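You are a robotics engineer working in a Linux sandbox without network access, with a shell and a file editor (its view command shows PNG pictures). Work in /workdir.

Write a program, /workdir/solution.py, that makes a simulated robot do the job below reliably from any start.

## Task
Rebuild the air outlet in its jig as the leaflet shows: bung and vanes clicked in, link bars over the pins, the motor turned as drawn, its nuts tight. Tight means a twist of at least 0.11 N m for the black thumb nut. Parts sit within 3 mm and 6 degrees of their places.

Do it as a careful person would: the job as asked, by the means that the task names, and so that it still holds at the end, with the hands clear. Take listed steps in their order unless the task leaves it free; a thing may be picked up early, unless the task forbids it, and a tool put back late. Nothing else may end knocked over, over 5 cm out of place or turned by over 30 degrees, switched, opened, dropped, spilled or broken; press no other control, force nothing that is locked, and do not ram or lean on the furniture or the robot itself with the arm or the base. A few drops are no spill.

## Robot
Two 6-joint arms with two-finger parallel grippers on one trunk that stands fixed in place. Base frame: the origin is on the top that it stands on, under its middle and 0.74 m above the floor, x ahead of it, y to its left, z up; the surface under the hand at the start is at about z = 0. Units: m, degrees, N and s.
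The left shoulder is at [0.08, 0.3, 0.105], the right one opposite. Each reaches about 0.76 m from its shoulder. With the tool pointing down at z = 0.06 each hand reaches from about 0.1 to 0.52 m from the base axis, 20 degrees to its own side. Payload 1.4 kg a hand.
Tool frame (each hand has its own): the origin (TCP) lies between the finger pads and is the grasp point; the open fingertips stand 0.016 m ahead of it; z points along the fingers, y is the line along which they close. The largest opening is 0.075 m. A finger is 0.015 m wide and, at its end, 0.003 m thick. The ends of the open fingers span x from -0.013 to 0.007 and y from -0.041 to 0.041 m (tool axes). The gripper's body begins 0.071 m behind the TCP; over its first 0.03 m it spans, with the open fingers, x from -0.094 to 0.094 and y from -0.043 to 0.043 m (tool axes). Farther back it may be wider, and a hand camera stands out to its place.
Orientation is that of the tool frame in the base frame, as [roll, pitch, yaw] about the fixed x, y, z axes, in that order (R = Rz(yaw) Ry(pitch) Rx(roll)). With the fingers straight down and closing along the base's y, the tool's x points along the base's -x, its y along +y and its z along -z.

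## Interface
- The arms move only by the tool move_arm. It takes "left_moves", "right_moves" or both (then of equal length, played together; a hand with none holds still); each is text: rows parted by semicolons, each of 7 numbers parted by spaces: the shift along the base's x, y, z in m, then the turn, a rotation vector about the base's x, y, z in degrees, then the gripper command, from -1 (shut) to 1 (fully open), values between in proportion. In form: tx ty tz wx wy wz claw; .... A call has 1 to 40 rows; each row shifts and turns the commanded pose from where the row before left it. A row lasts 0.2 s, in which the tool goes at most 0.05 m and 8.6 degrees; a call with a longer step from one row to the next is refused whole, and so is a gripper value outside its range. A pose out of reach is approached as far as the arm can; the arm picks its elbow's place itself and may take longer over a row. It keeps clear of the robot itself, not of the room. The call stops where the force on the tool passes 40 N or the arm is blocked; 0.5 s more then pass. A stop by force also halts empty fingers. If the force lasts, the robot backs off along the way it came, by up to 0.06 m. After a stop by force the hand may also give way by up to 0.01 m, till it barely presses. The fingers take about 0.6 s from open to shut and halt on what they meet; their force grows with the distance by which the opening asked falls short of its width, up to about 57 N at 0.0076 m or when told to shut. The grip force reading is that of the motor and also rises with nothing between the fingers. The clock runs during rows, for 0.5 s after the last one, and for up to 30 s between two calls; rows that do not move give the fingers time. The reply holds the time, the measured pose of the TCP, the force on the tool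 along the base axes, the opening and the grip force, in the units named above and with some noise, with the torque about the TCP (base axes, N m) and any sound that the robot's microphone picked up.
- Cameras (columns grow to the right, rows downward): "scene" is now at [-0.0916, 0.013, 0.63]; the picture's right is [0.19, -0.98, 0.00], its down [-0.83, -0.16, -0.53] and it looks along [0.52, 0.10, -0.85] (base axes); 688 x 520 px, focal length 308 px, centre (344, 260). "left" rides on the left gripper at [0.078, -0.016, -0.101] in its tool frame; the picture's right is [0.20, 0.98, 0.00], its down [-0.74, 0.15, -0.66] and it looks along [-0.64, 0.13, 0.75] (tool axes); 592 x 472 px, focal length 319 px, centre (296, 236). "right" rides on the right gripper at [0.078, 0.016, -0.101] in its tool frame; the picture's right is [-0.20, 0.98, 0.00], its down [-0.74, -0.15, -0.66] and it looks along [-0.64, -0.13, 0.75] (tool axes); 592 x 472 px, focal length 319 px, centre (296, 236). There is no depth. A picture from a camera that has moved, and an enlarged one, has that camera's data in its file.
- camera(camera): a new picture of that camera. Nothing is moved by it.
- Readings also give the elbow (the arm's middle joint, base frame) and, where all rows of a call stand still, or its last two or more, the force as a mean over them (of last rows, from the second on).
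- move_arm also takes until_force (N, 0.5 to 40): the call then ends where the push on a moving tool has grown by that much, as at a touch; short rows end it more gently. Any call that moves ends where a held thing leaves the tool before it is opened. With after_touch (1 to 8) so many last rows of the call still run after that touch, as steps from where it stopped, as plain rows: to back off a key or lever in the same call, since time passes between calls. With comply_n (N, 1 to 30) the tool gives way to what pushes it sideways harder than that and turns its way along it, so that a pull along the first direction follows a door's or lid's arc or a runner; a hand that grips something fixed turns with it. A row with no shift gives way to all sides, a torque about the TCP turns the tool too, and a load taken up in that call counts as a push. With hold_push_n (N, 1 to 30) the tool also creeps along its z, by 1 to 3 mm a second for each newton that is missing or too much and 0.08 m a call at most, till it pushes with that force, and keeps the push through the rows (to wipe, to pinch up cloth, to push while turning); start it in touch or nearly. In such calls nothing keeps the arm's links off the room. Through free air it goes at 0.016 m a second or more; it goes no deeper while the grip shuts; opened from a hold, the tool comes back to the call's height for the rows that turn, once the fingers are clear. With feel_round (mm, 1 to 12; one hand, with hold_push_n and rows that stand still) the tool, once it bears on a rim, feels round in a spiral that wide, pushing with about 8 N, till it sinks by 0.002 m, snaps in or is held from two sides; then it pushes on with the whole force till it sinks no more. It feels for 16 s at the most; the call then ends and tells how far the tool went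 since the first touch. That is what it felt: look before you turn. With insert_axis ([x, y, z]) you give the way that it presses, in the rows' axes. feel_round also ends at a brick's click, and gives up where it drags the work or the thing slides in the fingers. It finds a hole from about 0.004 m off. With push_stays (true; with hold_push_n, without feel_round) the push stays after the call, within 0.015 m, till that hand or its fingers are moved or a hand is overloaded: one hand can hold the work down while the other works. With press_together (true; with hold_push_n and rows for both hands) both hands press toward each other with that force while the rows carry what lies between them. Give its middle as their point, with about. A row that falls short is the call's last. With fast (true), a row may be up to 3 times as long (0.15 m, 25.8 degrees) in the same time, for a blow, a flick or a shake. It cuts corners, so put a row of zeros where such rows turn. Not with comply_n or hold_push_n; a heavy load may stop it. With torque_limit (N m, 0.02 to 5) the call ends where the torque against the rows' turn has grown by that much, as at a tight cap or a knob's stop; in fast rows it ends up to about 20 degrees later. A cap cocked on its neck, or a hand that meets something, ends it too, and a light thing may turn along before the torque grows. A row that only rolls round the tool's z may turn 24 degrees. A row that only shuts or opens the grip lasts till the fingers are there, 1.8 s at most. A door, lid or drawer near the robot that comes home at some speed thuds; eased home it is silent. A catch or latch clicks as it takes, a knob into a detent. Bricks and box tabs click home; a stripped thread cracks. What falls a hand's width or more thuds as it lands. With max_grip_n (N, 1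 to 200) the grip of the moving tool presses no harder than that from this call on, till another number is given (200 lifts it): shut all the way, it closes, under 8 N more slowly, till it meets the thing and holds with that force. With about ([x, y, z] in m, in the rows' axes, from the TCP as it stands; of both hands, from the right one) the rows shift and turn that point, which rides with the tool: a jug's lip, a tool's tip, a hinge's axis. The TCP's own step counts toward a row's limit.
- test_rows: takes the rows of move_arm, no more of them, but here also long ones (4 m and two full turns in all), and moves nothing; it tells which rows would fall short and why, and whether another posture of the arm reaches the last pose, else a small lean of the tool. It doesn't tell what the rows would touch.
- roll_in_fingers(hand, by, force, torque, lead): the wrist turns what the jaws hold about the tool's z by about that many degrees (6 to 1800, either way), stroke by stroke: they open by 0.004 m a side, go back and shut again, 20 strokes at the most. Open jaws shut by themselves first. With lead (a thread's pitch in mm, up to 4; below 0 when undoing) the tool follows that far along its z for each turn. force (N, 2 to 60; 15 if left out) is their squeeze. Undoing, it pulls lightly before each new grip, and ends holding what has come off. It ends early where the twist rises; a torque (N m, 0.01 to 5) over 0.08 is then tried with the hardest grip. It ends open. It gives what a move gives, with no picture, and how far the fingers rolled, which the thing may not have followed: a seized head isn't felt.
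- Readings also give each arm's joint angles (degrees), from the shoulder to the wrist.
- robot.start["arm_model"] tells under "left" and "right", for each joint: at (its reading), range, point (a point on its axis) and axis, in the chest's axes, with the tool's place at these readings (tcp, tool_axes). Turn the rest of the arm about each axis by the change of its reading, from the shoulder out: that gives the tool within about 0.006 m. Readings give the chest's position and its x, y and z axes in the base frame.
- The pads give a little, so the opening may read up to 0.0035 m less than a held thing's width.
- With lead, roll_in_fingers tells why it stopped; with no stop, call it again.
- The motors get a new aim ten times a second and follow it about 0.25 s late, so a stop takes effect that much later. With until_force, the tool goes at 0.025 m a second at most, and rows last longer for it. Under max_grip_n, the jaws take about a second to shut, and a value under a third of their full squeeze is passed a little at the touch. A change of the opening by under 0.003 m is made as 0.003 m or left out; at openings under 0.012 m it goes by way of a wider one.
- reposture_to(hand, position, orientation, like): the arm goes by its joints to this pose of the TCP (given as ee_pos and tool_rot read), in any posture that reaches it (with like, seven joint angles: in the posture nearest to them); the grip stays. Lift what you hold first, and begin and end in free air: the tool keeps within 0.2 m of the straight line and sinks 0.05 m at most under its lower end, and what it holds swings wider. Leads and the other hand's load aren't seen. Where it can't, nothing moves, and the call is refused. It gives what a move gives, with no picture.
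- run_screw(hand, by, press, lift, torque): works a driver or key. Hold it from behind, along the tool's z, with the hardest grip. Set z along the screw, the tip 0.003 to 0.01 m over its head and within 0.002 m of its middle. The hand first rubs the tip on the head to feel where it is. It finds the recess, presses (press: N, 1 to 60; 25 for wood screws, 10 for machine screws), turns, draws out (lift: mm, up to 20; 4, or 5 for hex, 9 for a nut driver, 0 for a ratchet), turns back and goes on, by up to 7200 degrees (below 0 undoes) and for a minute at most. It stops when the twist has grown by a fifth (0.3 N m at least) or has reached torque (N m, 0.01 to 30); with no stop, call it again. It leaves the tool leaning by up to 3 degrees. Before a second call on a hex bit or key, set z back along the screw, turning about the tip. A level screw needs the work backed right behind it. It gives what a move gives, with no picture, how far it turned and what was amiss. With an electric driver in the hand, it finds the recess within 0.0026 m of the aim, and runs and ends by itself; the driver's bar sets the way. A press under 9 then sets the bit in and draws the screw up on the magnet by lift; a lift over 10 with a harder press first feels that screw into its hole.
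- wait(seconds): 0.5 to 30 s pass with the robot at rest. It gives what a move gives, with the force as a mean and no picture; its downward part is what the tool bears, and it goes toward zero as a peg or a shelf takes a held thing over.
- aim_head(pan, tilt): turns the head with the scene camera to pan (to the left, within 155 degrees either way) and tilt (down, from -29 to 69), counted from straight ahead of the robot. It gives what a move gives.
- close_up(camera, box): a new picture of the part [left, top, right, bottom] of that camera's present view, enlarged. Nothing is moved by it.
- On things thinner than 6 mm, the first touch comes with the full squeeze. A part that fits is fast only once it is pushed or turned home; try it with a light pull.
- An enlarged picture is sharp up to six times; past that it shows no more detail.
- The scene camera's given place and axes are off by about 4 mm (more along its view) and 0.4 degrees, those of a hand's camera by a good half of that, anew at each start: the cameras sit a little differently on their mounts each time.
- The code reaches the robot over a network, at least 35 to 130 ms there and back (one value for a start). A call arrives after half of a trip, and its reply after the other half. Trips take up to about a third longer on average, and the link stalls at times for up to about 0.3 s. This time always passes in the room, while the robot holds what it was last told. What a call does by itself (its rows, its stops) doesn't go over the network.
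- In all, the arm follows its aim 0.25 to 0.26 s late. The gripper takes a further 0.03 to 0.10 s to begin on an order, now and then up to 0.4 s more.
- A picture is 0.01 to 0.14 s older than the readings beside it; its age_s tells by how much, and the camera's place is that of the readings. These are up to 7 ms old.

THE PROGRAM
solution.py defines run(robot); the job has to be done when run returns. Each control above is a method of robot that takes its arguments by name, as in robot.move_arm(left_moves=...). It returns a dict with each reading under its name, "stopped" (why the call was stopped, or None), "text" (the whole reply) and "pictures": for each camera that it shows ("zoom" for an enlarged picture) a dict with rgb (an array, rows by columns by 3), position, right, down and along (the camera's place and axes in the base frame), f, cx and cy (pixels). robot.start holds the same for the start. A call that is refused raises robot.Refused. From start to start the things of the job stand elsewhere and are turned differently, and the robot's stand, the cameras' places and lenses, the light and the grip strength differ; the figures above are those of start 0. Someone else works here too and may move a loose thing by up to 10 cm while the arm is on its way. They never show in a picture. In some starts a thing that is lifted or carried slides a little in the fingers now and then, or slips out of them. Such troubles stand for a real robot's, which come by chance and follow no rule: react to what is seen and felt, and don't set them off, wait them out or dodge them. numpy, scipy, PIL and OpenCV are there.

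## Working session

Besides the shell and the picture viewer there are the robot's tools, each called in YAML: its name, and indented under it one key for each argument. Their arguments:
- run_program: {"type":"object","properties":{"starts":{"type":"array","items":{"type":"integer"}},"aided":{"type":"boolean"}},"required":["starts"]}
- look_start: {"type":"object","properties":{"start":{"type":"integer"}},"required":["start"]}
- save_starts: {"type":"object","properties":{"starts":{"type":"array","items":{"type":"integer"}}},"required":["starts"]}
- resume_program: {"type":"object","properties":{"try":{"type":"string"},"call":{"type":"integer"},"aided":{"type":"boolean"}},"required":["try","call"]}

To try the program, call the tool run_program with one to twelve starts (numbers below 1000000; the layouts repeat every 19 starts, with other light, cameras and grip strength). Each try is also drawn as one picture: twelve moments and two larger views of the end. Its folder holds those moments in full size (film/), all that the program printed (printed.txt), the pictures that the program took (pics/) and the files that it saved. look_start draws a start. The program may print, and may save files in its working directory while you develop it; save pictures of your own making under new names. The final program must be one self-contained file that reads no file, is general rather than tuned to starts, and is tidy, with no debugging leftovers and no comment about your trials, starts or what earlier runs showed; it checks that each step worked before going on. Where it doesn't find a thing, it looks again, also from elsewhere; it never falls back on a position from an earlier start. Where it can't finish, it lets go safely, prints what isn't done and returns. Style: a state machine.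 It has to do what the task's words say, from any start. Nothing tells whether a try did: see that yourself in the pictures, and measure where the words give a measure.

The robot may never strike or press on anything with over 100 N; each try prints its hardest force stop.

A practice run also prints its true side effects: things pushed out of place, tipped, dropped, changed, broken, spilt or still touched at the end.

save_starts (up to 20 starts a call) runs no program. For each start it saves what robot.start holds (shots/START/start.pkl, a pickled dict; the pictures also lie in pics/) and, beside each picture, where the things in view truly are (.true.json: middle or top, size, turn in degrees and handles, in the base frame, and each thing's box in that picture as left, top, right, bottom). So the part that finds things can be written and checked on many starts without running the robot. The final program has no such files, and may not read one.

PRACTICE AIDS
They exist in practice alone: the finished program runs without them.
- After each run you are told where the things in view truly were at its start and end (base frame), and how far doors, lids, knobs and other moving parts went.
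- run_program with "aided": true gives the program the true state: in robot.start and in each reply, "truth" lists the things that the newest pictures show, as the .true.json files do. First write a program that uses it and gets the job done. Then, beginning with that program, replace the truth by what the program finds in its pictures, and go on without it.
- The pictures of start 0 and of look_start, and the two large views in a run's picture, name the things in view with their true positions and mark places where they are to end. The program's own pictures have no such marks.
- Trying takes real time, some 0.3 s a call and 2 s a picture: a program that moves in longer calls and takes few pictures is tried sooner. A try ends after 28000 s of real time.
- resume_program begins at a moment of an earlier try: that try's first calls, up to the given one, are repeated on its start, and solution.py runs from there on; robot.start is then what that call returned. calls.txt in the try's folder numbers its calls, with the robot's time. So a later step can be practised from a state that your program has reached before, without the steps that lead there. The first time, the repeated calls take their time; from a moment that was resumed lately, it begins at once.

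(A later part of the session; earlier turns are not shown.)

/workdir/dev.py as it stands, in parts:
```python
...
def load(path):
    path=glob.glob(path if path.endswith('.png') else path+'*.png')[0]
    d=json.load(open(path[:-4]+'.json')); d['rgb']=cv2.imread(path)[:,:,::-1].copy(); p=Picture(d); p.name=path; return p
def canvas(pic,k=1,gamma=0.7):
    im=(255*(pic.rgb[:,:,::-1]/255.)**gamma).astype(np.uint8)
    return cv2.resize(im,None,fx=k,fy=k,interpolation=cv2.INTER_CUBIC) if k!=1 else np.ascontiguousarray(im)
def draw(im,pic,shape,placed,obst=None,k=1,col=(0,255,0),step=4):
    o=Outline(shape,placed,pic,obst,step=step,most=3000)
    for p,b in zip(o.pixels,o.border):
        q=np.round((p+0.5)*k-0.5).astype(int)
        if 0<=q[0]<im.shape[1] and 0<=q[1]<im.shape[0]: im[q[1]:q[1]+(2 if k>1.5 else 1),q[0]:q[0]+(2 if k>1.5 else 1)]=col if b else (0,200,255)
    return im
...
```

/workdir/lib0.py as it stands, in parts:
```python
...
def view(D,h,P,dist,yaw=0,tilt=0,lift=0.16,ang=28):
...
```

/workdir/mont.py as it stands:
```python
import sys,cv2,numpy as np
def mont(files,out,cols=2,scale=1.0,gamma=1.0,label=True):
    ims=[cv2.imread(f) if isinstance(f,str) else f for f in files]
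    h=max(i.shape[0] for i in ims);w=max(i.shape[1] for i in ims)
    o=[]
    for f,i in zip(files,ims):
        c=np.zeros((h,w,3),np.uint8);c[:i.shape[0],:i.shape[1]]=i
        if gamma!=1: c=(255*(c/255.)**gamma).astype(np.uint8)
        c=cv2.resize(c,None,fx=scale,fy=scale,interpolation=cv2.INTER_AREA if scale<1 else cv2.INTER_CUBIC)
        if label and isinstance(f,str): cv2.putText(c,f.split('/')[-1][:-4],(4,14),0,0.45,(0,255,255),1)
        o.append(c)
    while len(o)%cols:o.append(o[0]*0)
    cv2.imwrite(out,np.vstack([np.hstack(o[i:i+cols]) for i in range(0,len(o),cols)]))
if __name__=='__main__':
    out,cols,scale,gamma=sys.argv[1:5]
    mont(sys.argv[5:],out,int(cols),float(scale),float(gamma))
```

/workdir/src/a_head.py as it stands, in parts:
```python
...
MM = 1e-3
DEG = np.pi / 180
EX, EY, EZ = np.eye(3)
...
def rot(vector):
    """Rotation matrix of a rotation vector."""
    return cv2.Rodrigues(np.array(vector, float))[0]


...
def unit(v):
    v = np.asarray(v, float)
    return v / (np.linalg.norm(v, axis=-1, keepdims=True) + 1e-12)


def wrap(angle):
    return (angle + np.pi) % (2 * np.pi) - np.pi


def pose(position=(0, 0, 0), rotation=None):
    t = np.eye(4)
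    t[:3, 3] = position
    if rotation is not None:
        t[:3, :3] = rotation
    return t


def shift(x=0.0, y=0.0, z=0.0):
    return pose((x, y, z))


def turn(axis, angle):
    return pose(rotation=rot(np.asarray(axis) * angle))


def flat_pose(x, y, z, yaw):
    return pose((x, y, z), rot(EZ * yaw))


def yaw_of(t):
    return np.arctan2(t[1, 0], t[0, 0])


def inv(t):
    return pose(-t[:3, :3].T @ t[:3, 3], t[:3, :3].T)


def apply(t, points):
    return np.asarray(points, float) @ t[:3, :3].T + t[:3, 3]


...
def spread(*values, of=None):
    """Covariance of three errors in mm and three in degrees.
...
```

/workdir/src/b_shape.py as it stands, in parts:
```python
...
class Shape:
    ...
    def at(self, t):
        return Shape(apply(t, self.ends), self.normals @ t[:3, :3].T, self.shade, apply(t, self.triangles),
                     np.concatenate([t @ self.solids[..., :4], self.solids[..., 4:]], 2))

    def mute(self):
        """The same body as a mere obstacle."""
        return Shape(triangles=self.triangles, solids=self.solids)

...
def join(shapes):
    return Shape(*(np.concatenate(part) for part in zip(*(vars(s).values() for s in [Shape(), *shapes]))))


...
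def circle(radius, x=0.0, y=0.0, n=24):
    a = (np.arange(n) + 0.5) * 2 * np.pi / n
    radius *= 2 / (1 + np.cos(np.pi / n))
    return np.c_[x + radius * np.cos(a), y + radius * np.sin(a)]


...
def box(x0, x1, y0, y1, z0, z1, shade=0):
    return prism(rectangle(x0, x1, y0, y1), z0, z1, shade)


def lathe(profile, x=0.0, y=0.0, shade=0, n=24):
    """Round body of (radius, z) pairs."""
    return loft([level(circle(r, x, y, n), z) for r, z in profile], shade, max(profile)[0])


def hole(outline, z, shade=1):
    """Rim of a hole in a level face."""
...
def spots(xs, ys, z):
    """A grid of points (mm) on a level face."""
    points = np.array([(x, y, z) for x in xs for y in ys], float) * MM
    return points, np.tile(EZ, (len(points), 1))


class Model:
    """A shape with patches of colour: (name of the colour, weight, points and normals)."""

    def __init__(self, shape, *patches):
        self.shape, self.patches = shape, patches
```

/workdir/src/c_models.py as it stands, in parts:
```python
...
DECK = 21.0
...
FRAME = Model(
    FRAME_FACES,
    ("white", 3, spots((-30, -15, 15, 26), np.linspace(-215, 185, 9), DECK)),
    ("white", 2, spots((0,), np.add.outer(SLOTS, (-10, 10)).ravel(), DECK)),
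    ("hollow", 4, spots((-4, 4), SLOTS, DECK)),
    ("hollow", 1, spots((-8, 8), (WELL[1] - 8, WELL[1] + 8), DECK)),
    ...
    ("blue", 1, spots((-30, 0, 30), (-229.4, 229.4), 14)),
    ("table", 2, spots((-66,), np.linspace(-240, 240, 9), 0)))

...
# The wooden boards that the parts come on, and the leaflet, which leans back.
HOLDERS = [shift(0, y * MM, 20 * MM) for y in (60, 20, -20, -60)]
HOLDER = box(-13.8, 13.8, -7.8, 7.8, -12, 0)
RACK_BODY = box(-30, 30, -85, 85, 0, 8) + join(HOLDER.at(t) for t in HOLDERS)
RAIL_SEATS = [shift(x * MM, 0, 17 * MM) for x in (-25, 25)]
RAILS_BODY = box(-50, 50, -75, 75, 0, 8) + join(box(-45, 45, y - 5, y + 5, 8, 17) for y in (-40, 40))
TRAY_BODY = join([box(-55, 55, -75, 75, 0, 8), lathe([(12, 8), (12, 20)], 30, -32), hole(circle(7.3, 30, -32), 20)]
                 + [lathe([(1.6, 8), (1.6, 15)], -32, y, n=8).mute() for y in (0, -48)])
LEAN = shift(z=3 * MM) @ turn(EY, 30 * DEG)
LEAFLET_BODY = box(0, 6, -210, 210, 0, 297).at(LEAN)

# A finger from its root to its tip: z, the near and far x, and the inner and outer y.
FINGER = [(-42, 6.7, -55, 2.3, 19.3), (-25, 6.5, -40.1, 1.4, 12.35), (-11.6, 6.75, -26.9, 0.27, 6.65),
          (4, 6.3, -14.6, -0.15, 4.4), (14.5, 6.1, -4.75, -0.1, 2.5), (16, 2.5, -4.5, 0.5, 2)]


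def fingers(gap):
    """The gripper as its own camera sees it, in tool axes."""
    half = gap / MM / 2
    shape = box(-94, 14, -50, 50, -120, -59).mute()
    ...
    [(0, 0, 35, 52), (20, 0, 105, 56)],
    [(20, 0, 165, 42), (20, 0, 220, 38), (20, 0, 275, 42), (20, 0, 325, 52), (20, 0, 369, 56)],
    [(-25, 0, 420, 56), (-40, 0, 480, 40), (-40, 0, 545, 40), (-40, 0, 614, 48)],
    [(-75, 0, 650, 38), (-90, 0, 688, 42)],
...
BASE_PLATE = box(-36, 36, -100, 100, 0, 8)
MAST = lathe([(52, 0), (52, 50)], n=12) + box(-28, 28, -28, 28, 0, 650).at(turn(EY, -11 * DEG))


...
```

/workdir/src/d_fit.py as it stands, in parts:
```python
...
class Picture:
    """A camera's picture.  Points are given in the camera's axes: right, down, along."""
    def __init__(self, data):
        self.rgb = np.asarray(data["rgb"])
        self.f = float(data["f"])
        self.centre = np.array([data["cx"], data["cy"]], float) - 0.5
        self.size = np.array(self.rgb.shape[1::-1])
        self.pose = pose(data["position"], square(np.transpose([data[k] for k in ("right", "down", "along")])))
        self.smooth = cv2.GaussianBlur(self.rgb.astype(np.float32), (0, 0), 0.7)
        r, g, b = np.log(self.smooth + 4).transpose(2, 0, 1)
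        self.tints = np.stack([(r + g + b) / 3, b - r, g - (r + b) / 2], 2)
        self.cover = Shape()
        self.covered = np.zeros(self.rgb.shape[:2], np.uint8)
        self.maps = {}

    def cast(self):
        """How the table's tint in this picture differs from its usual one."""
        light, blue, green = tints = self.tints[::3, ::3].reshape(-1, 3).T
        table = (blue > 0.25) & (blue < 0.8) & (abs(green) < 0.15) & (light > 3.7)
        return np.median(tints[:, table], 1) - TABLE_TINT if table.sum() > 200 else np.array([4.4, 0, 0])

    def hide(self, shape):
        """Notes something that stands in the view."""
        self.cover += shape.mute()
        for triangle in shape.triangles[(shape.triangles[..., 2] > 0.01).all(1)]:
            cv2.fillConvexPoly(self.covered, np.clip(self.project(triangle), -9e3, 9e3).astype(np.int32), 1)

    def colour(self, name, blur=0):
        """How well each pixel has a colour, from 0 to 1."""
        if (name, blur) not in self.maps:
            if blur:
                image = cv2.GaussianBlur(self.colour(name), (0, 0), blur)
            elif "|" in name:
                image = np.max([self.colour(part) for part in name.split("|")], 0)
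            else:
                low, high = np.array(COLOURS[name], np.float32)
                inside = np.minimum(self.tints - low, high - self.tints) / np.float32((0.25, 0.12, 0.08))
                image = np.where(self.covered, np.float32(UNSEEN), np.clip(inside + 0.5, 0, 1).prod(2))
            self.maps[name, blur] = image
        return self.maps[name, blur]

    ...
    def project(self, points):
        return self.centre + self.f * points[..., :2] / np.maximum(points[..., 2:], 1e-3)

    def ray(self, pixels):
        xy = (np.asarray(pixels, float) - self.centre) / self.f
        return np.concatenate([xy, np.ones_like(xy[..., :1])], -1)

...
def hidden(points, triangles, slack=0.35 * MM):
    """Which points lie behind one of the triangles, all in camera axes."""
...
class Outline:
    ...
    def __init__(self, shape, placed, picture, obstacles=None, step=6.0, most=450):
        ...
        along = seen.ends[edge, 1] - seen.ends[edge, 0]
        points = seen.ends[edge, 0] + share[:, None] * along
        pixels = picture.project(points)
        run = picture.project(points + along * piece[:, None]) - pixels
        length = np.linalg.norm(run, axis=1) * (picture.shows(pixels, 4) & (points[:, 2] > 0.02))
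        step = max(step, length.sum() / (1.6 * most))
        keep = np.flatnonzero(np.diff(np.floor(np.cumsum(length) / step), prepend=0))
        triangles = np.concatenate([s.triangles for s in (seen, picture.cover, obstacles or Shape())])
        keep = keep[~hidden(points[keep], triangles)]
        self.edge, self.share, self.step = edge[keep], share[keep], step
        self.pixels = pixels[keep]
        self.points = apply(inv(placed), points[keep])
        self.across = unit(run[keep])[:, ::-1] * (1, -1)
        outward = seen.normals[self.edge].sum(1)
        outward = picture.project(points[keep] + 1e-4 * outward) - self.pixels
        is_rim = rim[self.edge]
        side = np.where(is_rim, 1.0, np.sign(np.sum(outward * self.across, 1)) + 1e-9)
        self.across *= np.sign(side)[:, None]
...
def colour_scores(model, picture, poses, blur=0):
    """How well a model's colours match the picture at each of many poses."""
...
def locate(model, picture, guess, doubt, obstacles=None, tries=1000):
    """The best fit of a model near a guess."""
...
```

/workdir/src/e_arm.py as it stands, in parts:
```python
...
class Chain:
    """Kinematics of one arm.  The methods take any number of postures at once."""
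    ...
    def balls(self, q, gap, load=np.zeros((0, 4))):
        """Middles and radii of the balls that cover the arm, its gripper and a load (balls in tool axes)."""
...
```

View /workdir/tmp/m.png

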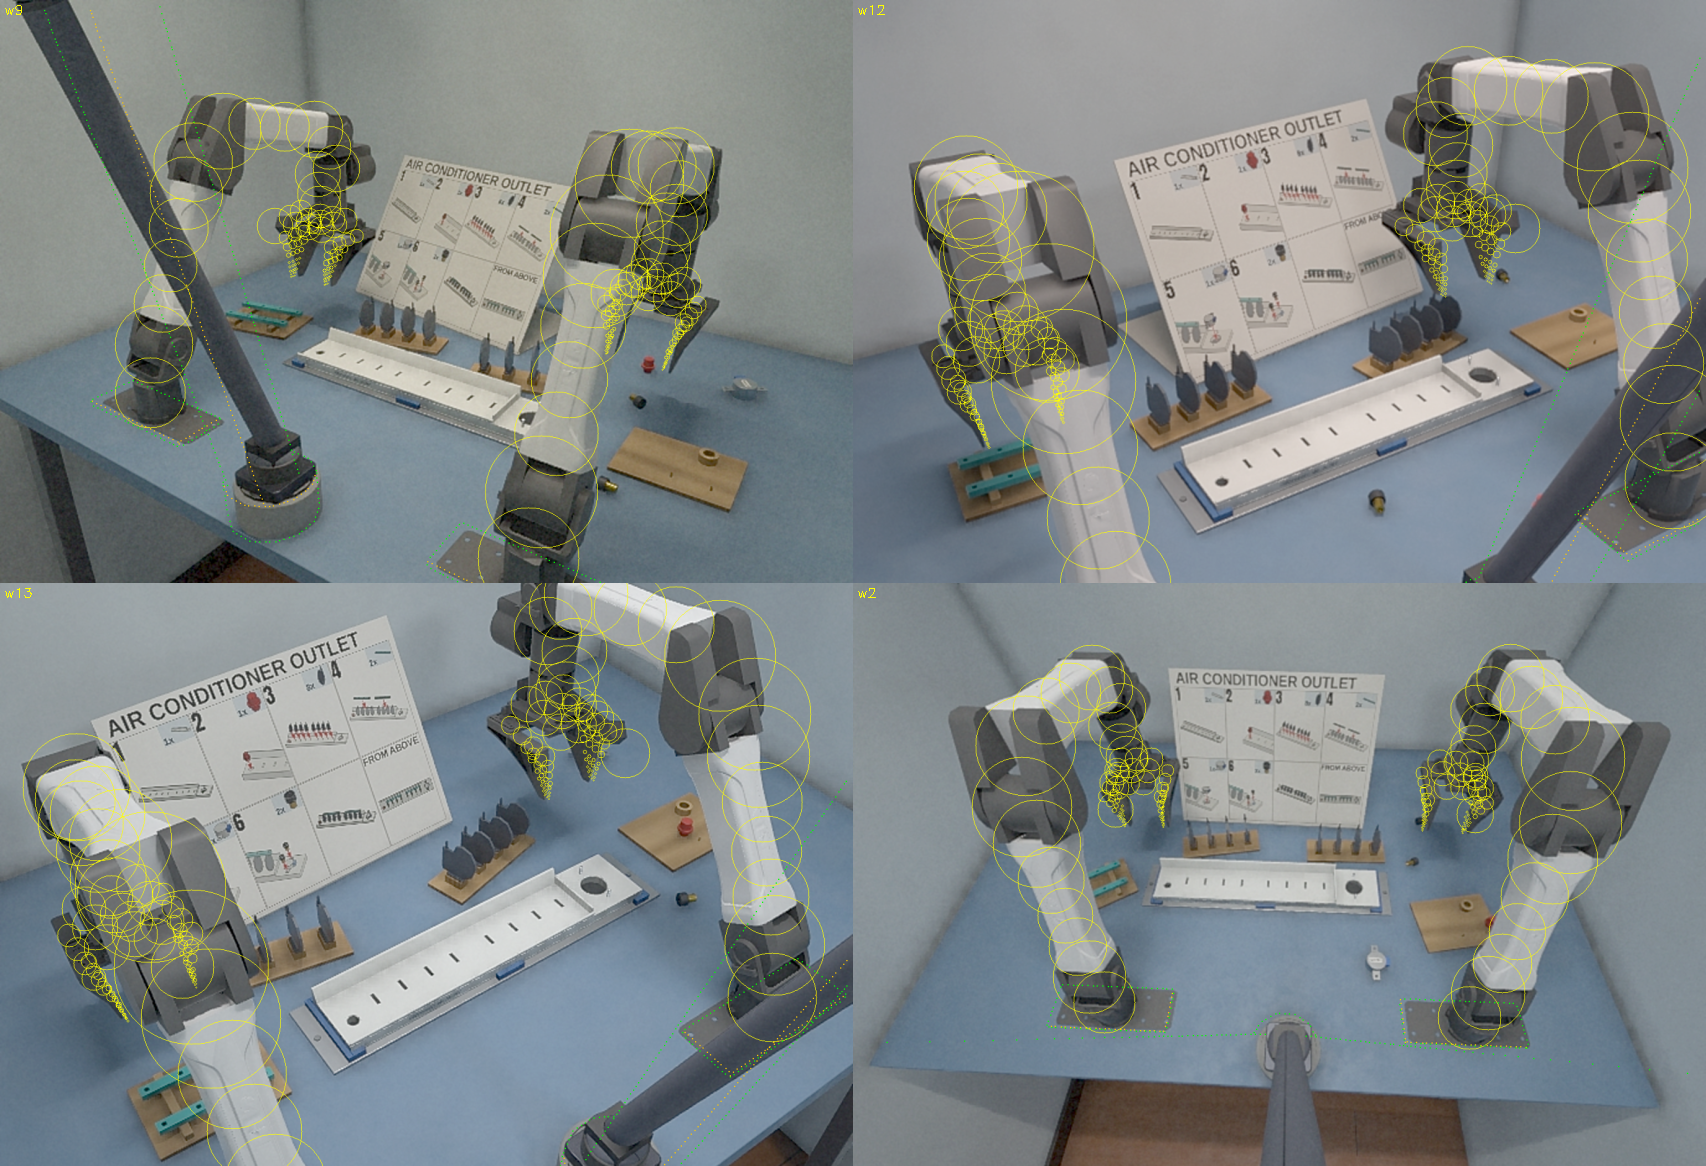

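```bash
cd /workdir; python3 - <<'E'
s=open('/workdir/src/c_models.py').read()
s=s.replace("[(-25, 0, 420, 56), (-40, 0, 480, 40),","[(-45, 0, 400, 62), (-40, 0, 480, 40),").replace("(20, 0, 325, 52), (20, 0, 369, 56)],","(20, 0, 325, 52), (20, 0, 369, 64)],")
s=s.replace("MAST = lathe([(52, 0), (52, 50)], n=12) + box(-28, 28, -28, 28, 0, 650).at(turn(EY, -11 * DEG))\n",
"MAST_BALLS = np.array([(0, 0, 20, 55), (0, 0, 65, 48)] + [(-k * 13, 0, 75 + k * 38, 30) for k in range(1, 13)]) * MM\n")
a=s.index('HOLDERS = '); b=s.index('# A finger from its root')
s=s[:a]+'''HOLDERS = [shift(0, y * MM, 20 * MM) for y in (60, 20, -20, -60)]
RACK_BODY = box(-30, 30, -85, 85, 0, 8) + join(box(-13.8, 13.8, -7.8, 7.8, -12, 0).at(t) for t in HOLDERS)
RACK = Model(RACK_BODY, ("wood", 3, spots((-24, 0, 24), (-78, -40, 0, 40, 78), 8)), rim(30, 85))
RAIL_SEATS = [shift(x * MM, 0, 17 * MM) for x in (-25, 25)]
RAILS = Model(box(-50, 50, -75, 75, 0, 8) + join(box(-45, 45, y - 5, y + 5, 8, 17) for y in (-40, 40)),
              ("wood|teal", 3, spots((-44, 0, 44), (-68, -20, 20, 68), 8)), rim(50, 75),
              ("teal", 1, spots((-25, 25), (-50, 0, 50), 25)))
TRAY = Model(join([box(-55, 55, -75, 75, 0, 8), lathe([(12, 8), (12, 20)], 30, -32), hole(circle(7.3, 30, -32), 20)]
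                  + [lathe([(1.6, 8), (1.6, 15)], -32, y, n=8).mute() for y in (0, -48)]),
             ("wood", 3, spots((-48, -16, 16, 48), (-68, -23, 23, 68), 8)), rim(55, 75))
LEAN = shift(z=3 * MM) @ turn(EY, -60 * DEG)
LEAFLET = Model(box(0, 297, -210, 210, -1, 0).at(LEAN) + box(60, 160, -210, 210, 0, 100).mute(),
                ("white", 3, tuple(p @ LEAN[:3, :3].T for p in
                                   spots((15, 90, 170, 240), np.linspace(-195, 195, 7), 2))),
                ("table", 2, spots((-18,), np.linspace(-200, 200, 9), 0)),
                ("table", 1, spots((10, 30), (-235, 235), 0)))

'''+s[b:]
open('/workdir/src/c_models.py','w').write(s)
s=open('/workdir/src/b_shape.py').read()
s=s.replace('''class Model:''','''def rim(half_x, half_y, away=9):
    """A patch of bare table round a board."""
    x, y = half_x + away, half_y + away
    sides = spots((-x, x), (-half_y, 0, half_y), 0), spots((-half_x, 0, half_x), (-y, y), 0)
    return "table", 1, tuple(map(np.concatenate, zip(*sides)))


class Model:''')
open('/workdir/src/b_shape.py','w').write(s)
s=open('/workdir/src/d_fit.py').read()
s=s.replace('''        self.covered = np.zeros(self.rgb.shape[:2], np.uint8)
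''','''        self.covered, self.blind = np.zeros((2,) + self.rgb.shape[:2], np.uint8)
''')
a=s.index('    def hide(self, shape)'); b=s.index('    def colour(self, name')
s=s[:a]+'''    def mask(self, shape, grow=0):
        """Leaves the colours of a known shape out of account."""
        for triangle in shape.triangles[(shape.triangles[..., 2] > 0.01).all(1)]:
            corners = np.clip(self.project(triangle), -9e3, 9e3).astype(np.int32)
            cv2.fillConvexPoly(self.covered, corners, 1)
            if grow:
                cv2.polylines(self.covered, [corners], True, 1, 1 + int(2 * grow * self.f / triangle[:, 2].max()))
        self.maps = {key: image for key, image in self.maps.items() if key == "edges"}

    def hide(self, shape):
        """Notes something that stands in the view."""
        self.cover += shape.mute()
        self.mask(shape)

    def hide_balls(self, middles, radii):
        """Notes balls (base axes) that stand in front of all else."""
        for middle, r in zip(apply(inv(self.pose), middles), radii):
            if middle[2] > 1.3 * r:
                way = unit(middle)
                across = unit(np.cross(way, EY + 0.01))
                ring = middle + circle(r, n=12) @ np.array([across, np.cross(way, across)])
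                cv2.fillConvexPoly(self.blind, np.clip(self.project(ring), -9e3, 9e3).astype(np.int32), 1)
        self.covered |= self.blind

'''+s[b:]
s=s.replace("        keep = keep[~hidden(points[keep], triangles)]\n","        u, v = pixels[keep].astype(int).T\n        keep = keep[~hidden(points[keep], triangles) & (picture.blind[v, u] == 0)]\n")
s+='''

def scan(model, picture, rest, allowed, tries=3000, wanted=4):
    """Poses (base axes) at which a model's colours match, anywhere in a picture.

    rest is the model's pose but for its place on the table and its turn about the vertical.
    """
    random = np.random.default_rng(0)
    name, _, (anchors, _) = model.patches[0]
    anchors = apply(rest, anchors)
    size = np.ptp(apply(rest, model.shape.ends.reshape(-1, 3))[:, :2], axis=0).max()
    origin, to_camera = picture.pose[:3, 3], inv(picture.pose)

    def hits(pixels, z):
        rays = picture.ray(pixels) @ picture.pose[:3, :3].T
        return origin + rays * ((z - origin[2]) / np.minimum(rays[:, 2], -1e-3))[:, None]

    key = picture.colour(name)[::2, ::2] * (picture.covered[::2, ::2] == 0)
    v, u = np.nonzero(key > 0.4)
    points = hits(2 * np.c_[u, v], anchors[:, 2].mean())
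    keep = allowed(points)
    if keep.sum() < 4:
        return []
    u, v, depth = u[keep], v[keep], apply(to_camera, points[keep])[:, 2]
    scale = picture.f / np.median(depth)
    crowd = cv2.blur(key, (int(size * scale * 1.2) + 1,) * 2)
    weight = (1.001 - crowd[v, u]) ** 4 * cv2.blur(key, (3, 3))[v, u] ** 2 * depth ** 2
    k = random.choice(len(u), tries, p=weight / weight.sum())
    yaw, anchor = random.uniform(-np.pi, np.pi, tries), random.choice(anchors, tries)
    place = (hits(2 * np.c_[u[k], v[k]], anchor[:, 2]) @ (1, 1j, 0)) - anchor @ (1, 1j, 0) * np.exp(1j * yaw)
    for width in size * np.array([0.12, 0.05, 0.02, 0.01]):
        poses = flat_pose(place.real, place.imag, 0, yaw) @ rest
        scores = colour_scores(model, picture, to_camera @ poses, 2 ** round(np.log2(0.5 + 0.15 * width * scale)) // 1)
        order, best = np.argsort(-scores * allowed(poses[:, :3, 3])), []
        while len(order) and len(best) < 6 * wanted:
            best.append(order[0])
            order = order[(abs(place[order] - place[order[0]]) > 0.35 * size)
                          | (abs(wrap(yaw[order] - yaw[order[0]])) > 50 * DEG)]
        noise = random.standard_normal((3, tries // 3)) * width * (np.arange(tries // 3) >= len(best))
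        place, yaw = (np.resize(x[best], tries // 3) for x in (place, yaw))
        place, yaw = place + noise[0] + 1j * noise[1], yaw + 3 * noise[2] / size
    return [(scores[k], poses[k]) for k in best]
'''
open('/workdir/src/d_fit.py','w').write(s)
s=open('/workdir/src/a_head.py').read()
s=s.replace('''    return pose((x, y, z), rot(EZ * yaw))
''','''    """The pose, or poses, of a thing that is only turned about the vertical."""
    x, y, z, yaw = np.broadcast_arrays(x, y, z, yaw)
    c, s, o = np.cos(yaw), np.sin(yaw), np.zeros(x.shape)
    return np.stack([c, -s, o, x, s, c, o, y, o, o, o + 1, z, o, o, o, o + 1], -1).reshape(x.shape + (4, 4))
''')
open('/workdir/src/a_head.py','w').write(s)
E
cat > tmp/sc1.py <<'E'
from dev import *
import time,sys
ims=[]
for n in range(19):
    s=pickle.load(open('shots/%d/start.pkl'%n,'rb')); p=Picture(s['pictures']['scene']); p.tints-=np.float32(p.cast()); im=canvas(p,1,.6)
    for h in('left','right'):
        c=Chain(s,h); p.hide_balls(*c.balls(np.radians(s[h+'_joint angles'])[c.USED],.075))
    p.hide_balls(MAST_BALLS[:,:3],MAST_BALLS[:,3])
    allowed=lambda P:(P[:,0]>0.05)&(P[:,0]<.85)&(abs(P[:,1])<.9)
    out='%d'%n
    for nm,M in (('F',FRAME),('L',LEAFLET)):
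        t=time.time(); c=scan(M,p,np.eye(4),allowed,6000); t1=time.time()
        fits=[locate(M,p,inv(p.pose)@T,spread(12,12,3,.4,.4,3)) for sc,T in c[:5]]
        o=np.argsort([-f.merit for f in fits]); f=fits[o[0]]; T=p.pose@f.pose
        out+='  %s rank%d sc%.2f sup%.2f n%d col%.2f (%d %d %d) yaw%.1f next%.2f t%.1f+%.1f'%(nm,o[0],c[o[0]][0],f.support,f.count,f.colour,*(T[:3,3]*1000),yaw_of(T)/DEG,fits[o[1]].support,t1-t,time.time()-t1)
        draw(im,p,M.shape,f.pose,col=(0,0,255),step=2); p.mask(M.shape.at(f.pose))
    print(out); cv2.imwrite('tmp/w%d.png'%n,im); ims.append('tmp/w%d.png'%n)
os.system('python3 mont.py tmp/m.png 5 0.5 1 '+' '.join(ims))
E
python3 tmp/sc1.py
```

```text
0  F rank0 sc0.69 sup1.00 n97 col0.79 (320 56 6) yaw0.1 next0.58 t0.2+0.7  L rank0 sc0.98 sup0.96 n93 col0.98 (567 -29 7) yaw6.2 next0.46 t0.1+0.5
1  F rank0 sc0.60 sup0.95 n131 col0.77 (276 -43 4) yaw-0.1 next0.66 t0.2+0.9  L rank0 sc0.84 sup1.00 n137 col0.89 (503 91 12) yaw-0.6 next0.94 t0.1+0.6
2  F rank0 sc0.57 sup0.94 n86 col0.62 (318 45 0) yaw-0.2 next0.53 t0.2+0.6  L rank0 sc0.93 sup0.99 n93 col0.84 (497 44 5) yaw-1.4 next0.47 t0.1+0.4
3  F rank3 sc0.59 sup0.58 n76 col0.47 (316 4 2) yaw178.8 next0.55 t0.2+0.7  L rank0 sc0.93 sup1.00 n97 col0.89 (562 -99 4) yaw-7.1 next0.61 t0.1+0.4
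4  F rank1 sc0.58 sup0.27 n27 col0.51 (531 139 -1) yaw0.6 next0.20 t0.2+0.7  L rank3 sc0.74 sup0.51 n79 col0.74 (471 -129 2) yaw21.1 next0.57 t0.1+0.5
5  F rank0 sc0.58 sup0.98 n98 col0.63 (275 110 1) yaw0.0 next0.41 t0.2+0.6  L rank0 sc0.91 sup0.92 n57 col0.86 (493 143 0) yaw-2.0 next0.53 t0.1+0.4
6  F rank4 sc0.55 sup0.50 n49 col0.39 (611 -16 1) yaw7.9 next0.32 t0.2+0.7  L rank1 sc0.83 sup1.00 n181 col0.80 (529 -20 10) yaw6.4 next0.74 t0.1+0.5
7  F rank1 sc0.57 sup1.00 n124 col0.82 (312 6 0) yaw-0.1 next0.50 t0.2+0.7  L rank0 sc0.90 sup1.00 n138 col0.90 (538 -72 6) yaw2.7 next0.90 t0.1+0.5
8  F rank2 sc0.57 sup0.53 n49 col0.37 (640 29 0) yaw4.3 next0.48 t0.2+0.8  L rank0 sc0.85 sup1.00 n133 col0.86 (559 -6 5) yaw3.0 next0.84 t0.1+0.6
9  F rank4 sc0.54 sup0.78 n58 col0.53 (325 34 -1) yaw-0.7 next0.30 t0.3+0.8  L rank0 sc0.92 sup0.96 n80 col0.74 (558 143 -3) yaw-10.3 next0.54 t0.1+0.4
10  F rank0 sc0.66 sup1.00 n94 col0.81 (316 121 0) yaw0.1 next0.41 t0.2+0.6  L rank1 sc0.83 sup0.99 n124 col0.81 (558 186 4) yaw-4.6 next0.48 t0.1+0.5
11  F rank1 sc0.60 sup0.99 n94 col0.86 (265 -51 0) yaw0.1 next0.52 t0.2+0.7  L rank0 sc0.86 sup1.00 n148 col0.93 (487 -20 3) yaw-1.9 next0.69 t0.1+0.5
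12  F rank0 sc0.57 sup0.73 n91 col0.56 (322 -125 5) yaw-0.2 next0.27 t0.3+0.7  L rank0 sc0.91 sup0.86 n135 col0.89 (542 -151 0) yaw6.3 next0.72 t0.1+0.5
13  F rank0 sc0.73 sup1.00 n154 col0.90 (327 -91 0) yaw0.4 next0.32 t0.2+0.7  L rank2 sc0.75 sup1.00 n145 col0.82 (539 7 9) yaw4.2 next0.66 t0.1+0.5
14  F rank0 sc0.63 sup0.99 n91 col0.83 (322 5 1) yaw0.1 next0.46 t0.2+0.6  L rank0 sc0.98 sup0.96 n79 col0.98 (543 -29 2) yaw-6.2 next0.82 t0.1+0.4
15  F rank4 sc0.58 sup0.39 n36 col0.53 (581 595 -2) yaw86.9 next0.28 t0.2+0.7  L rank0 sc0.90 sup0.98 n118 col0.88 (536 83 1) yaw9.0 next0.86 t0.1+0.5
16  F rank3 sc0.58 sup0.95 n123 col0.74 (266 5 0) yaw0.1 next0.35 t0.2+0.7  L rank1 sc0.78 sup0.84 n132 col0.72 (464 180 -3) yaw8.9 next0.63 t0.1+0.5
17  F rank0 sc0.72 sup1.00 n107 col0.90 (314 58 -1) yaw0.2 next0.41 t0.2+0.7  L rank0 sc0.86 sup0.97 n67 col0.88 (514 61 1) yaw5.6 next0.72 t0.1+0.4
18  F rank0 sc0.61 sup0.96 n128 col0.85 (320 8 2) yaw-0.1 next0.63 t0.2+0.8  L rank0 sc0.98 sup1.00 n139 col0.95 (561 -61 9) yaw7.3 next0.62 t0.1+0.5
```

```bash
cd /workdir; python3 - <<'E'
s=open('/workdir/src/c_models.py').read()
s=s.replace('''    ("table", 2, spots((-66,), np.linspace(-240, 240, 9), 0)))''','''    ("table", 3, spots((-70,), np.linspace(-240, 240, 9), 0)),
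    ("table|wood", 2, spots((95,), np.linspace(-240, 240, 9), 0)),
    ("table|wood", 3, spots((-30, 0, 30), (-272, 272), 0)))''').replace('np.linspace(-215, 185, 9), DECK)','np.linspace(-218, 218, 10), DECK)').replace('("white", 3, spots((-30, -15, 15, 26)','("white", 6, spots((-30, -15, 15, 26)')
open('/workdir/src/c_models.py','w').write(s)
s=open('/workdir/tmp/sc1.py').read()
s=s.replace("(('F',FRAME),('L',LEAFLET))","(('L',LEAFLET),('F',FRAME))").replace("spread(12,12,3,.4,.4,3))","spread(10,25,3,.4,.4,2),tries=2000)").replace("c[:5]","c[:4]").replace("        out+=","        if nm=='F': out+=")
open('/workdir/tmp/sc1.py','w').write(s)
E
python3 tmp/sc1.py
```

```text
0  F rank0 sc0.77 sup1.00 n98 col0.86 (320 56 6) yaw-0.0 next0.46 t0.3+1.2
1  F rank0 sc0.78 sup0.95 n130 col0.85 (276 -43 4) yaw-0.1 next0.64 t0.3+1.3
2  F rank0 sc0.71 sup0.94 n85 col0.75 (319 45 0) yaw-0.3 next0.61 t0.3+1.1
3  F rank0 sc0.74 sup0.97 n104 col0.84 (320 4 2) yaw-0.2 next0.60 t0.3+1.0
4  F rank0 sc0.70 sup0.97 n77 col0.78 (317 -196 0) yaw-0.2 next0.52 t0.3+1.1
5  F rank0 sc0.74 sup0.98 n98 col0.75 (275 110 0) yaw-0.1 next0.58 t0.3+1.1
6  F rank0 sc0.67 sup0.98 n92 col0.69 (318 0 0) yaw0.5 next0.46 t0.3+1.2
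7  F rank0 sc0.77 sup1.00 n124 col0.88 (312 6 0) yaw-0.1 next0.64 t0.3+1.2
8  F rank0 sc0.60 sup0.51 n52 col0.47 (639 -29 1) yaw2.1 next0.30 t0.3+1.3
9  F rank1 sc0.59 sup1.00 n63 col0.60 (325 -3 -2) yaw-1.1 next0.33 t0.2+0.9
10  F rank1 sc0.67 sup1.00 n94 col0.81 (316 121 0) yaw0.1 next0.50 t0.3+1.0
11  F rank0 sc0.71 sup0.99 n94 col0.83 (265 -51 0) yaw0.1 next0.51 t0.3+1.0
12  F rank0 sc0.77 sup0.97 n139 col0.87 (325 -90 2) yaw0.2 next0.45 t0.3+1.2
13  F rank0 sc0.80 sup1.00 n154 col0.91 (327 -92 0) yaw0.4 next0.56 t0.3+1.2
14  F rank0 sc0.77 sup0.99 n91 col0.87 (321 5 2) yaw0.1 next0.62 t0.3+1.1
15  F rank0 sc0.77 sup0.98 n117 col0.83 (321 8 3) yaw-0.1 next0.62 t0.3+1.1
16  F rank0 sc0.72 sup0.95 n123 col0.82 (266 5 0) yaw0.1 next0.67 t0.3+1.1
17  F rank1 sc0.64 sup1.00 n106 col0.83 (314 58 0) yaw0.3 next0.58 t0.3+1.2
18  F rank0 sc0.78 sup0.96 n128 col0.90 (320 8 1) yaw-0.2 next0.62 t0.3+1.3
```

```bash
cd /workdir; cat > tmp/c8.py <<'E'
from dev import *
ims=[]
for n in (8,9):
    s=pickle.load(open('shots/%d/start.pkl'%n,'rb')); p=Picture(s['pictures']['scene']); p.tints-=np.float32(p.cast())
    for h in('left','right'):
        c=Chain(s,h); p.hide_balls(*c.balls(np.radians(s[h+'_joint angles'])[c.USED],.075))
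    p.hide_balls(MAST_BALLS[:,:3],MAST_BALLS[:,3])
    cv2.imwrite('tmp/c%d.png'%n,np.uint8(255*np.dstack([p.colour('table'),p.colour('wood'),p.colour('white')]))); ims+=['tmp/w%d.png'%n,'tmp/c%d.png'%n]
os.system('python3 mont.py tmp/m.png 4 0.65 1 '+' '.join(ims))
E
python3 tmp/c8.py
```

```text
(no output)
```

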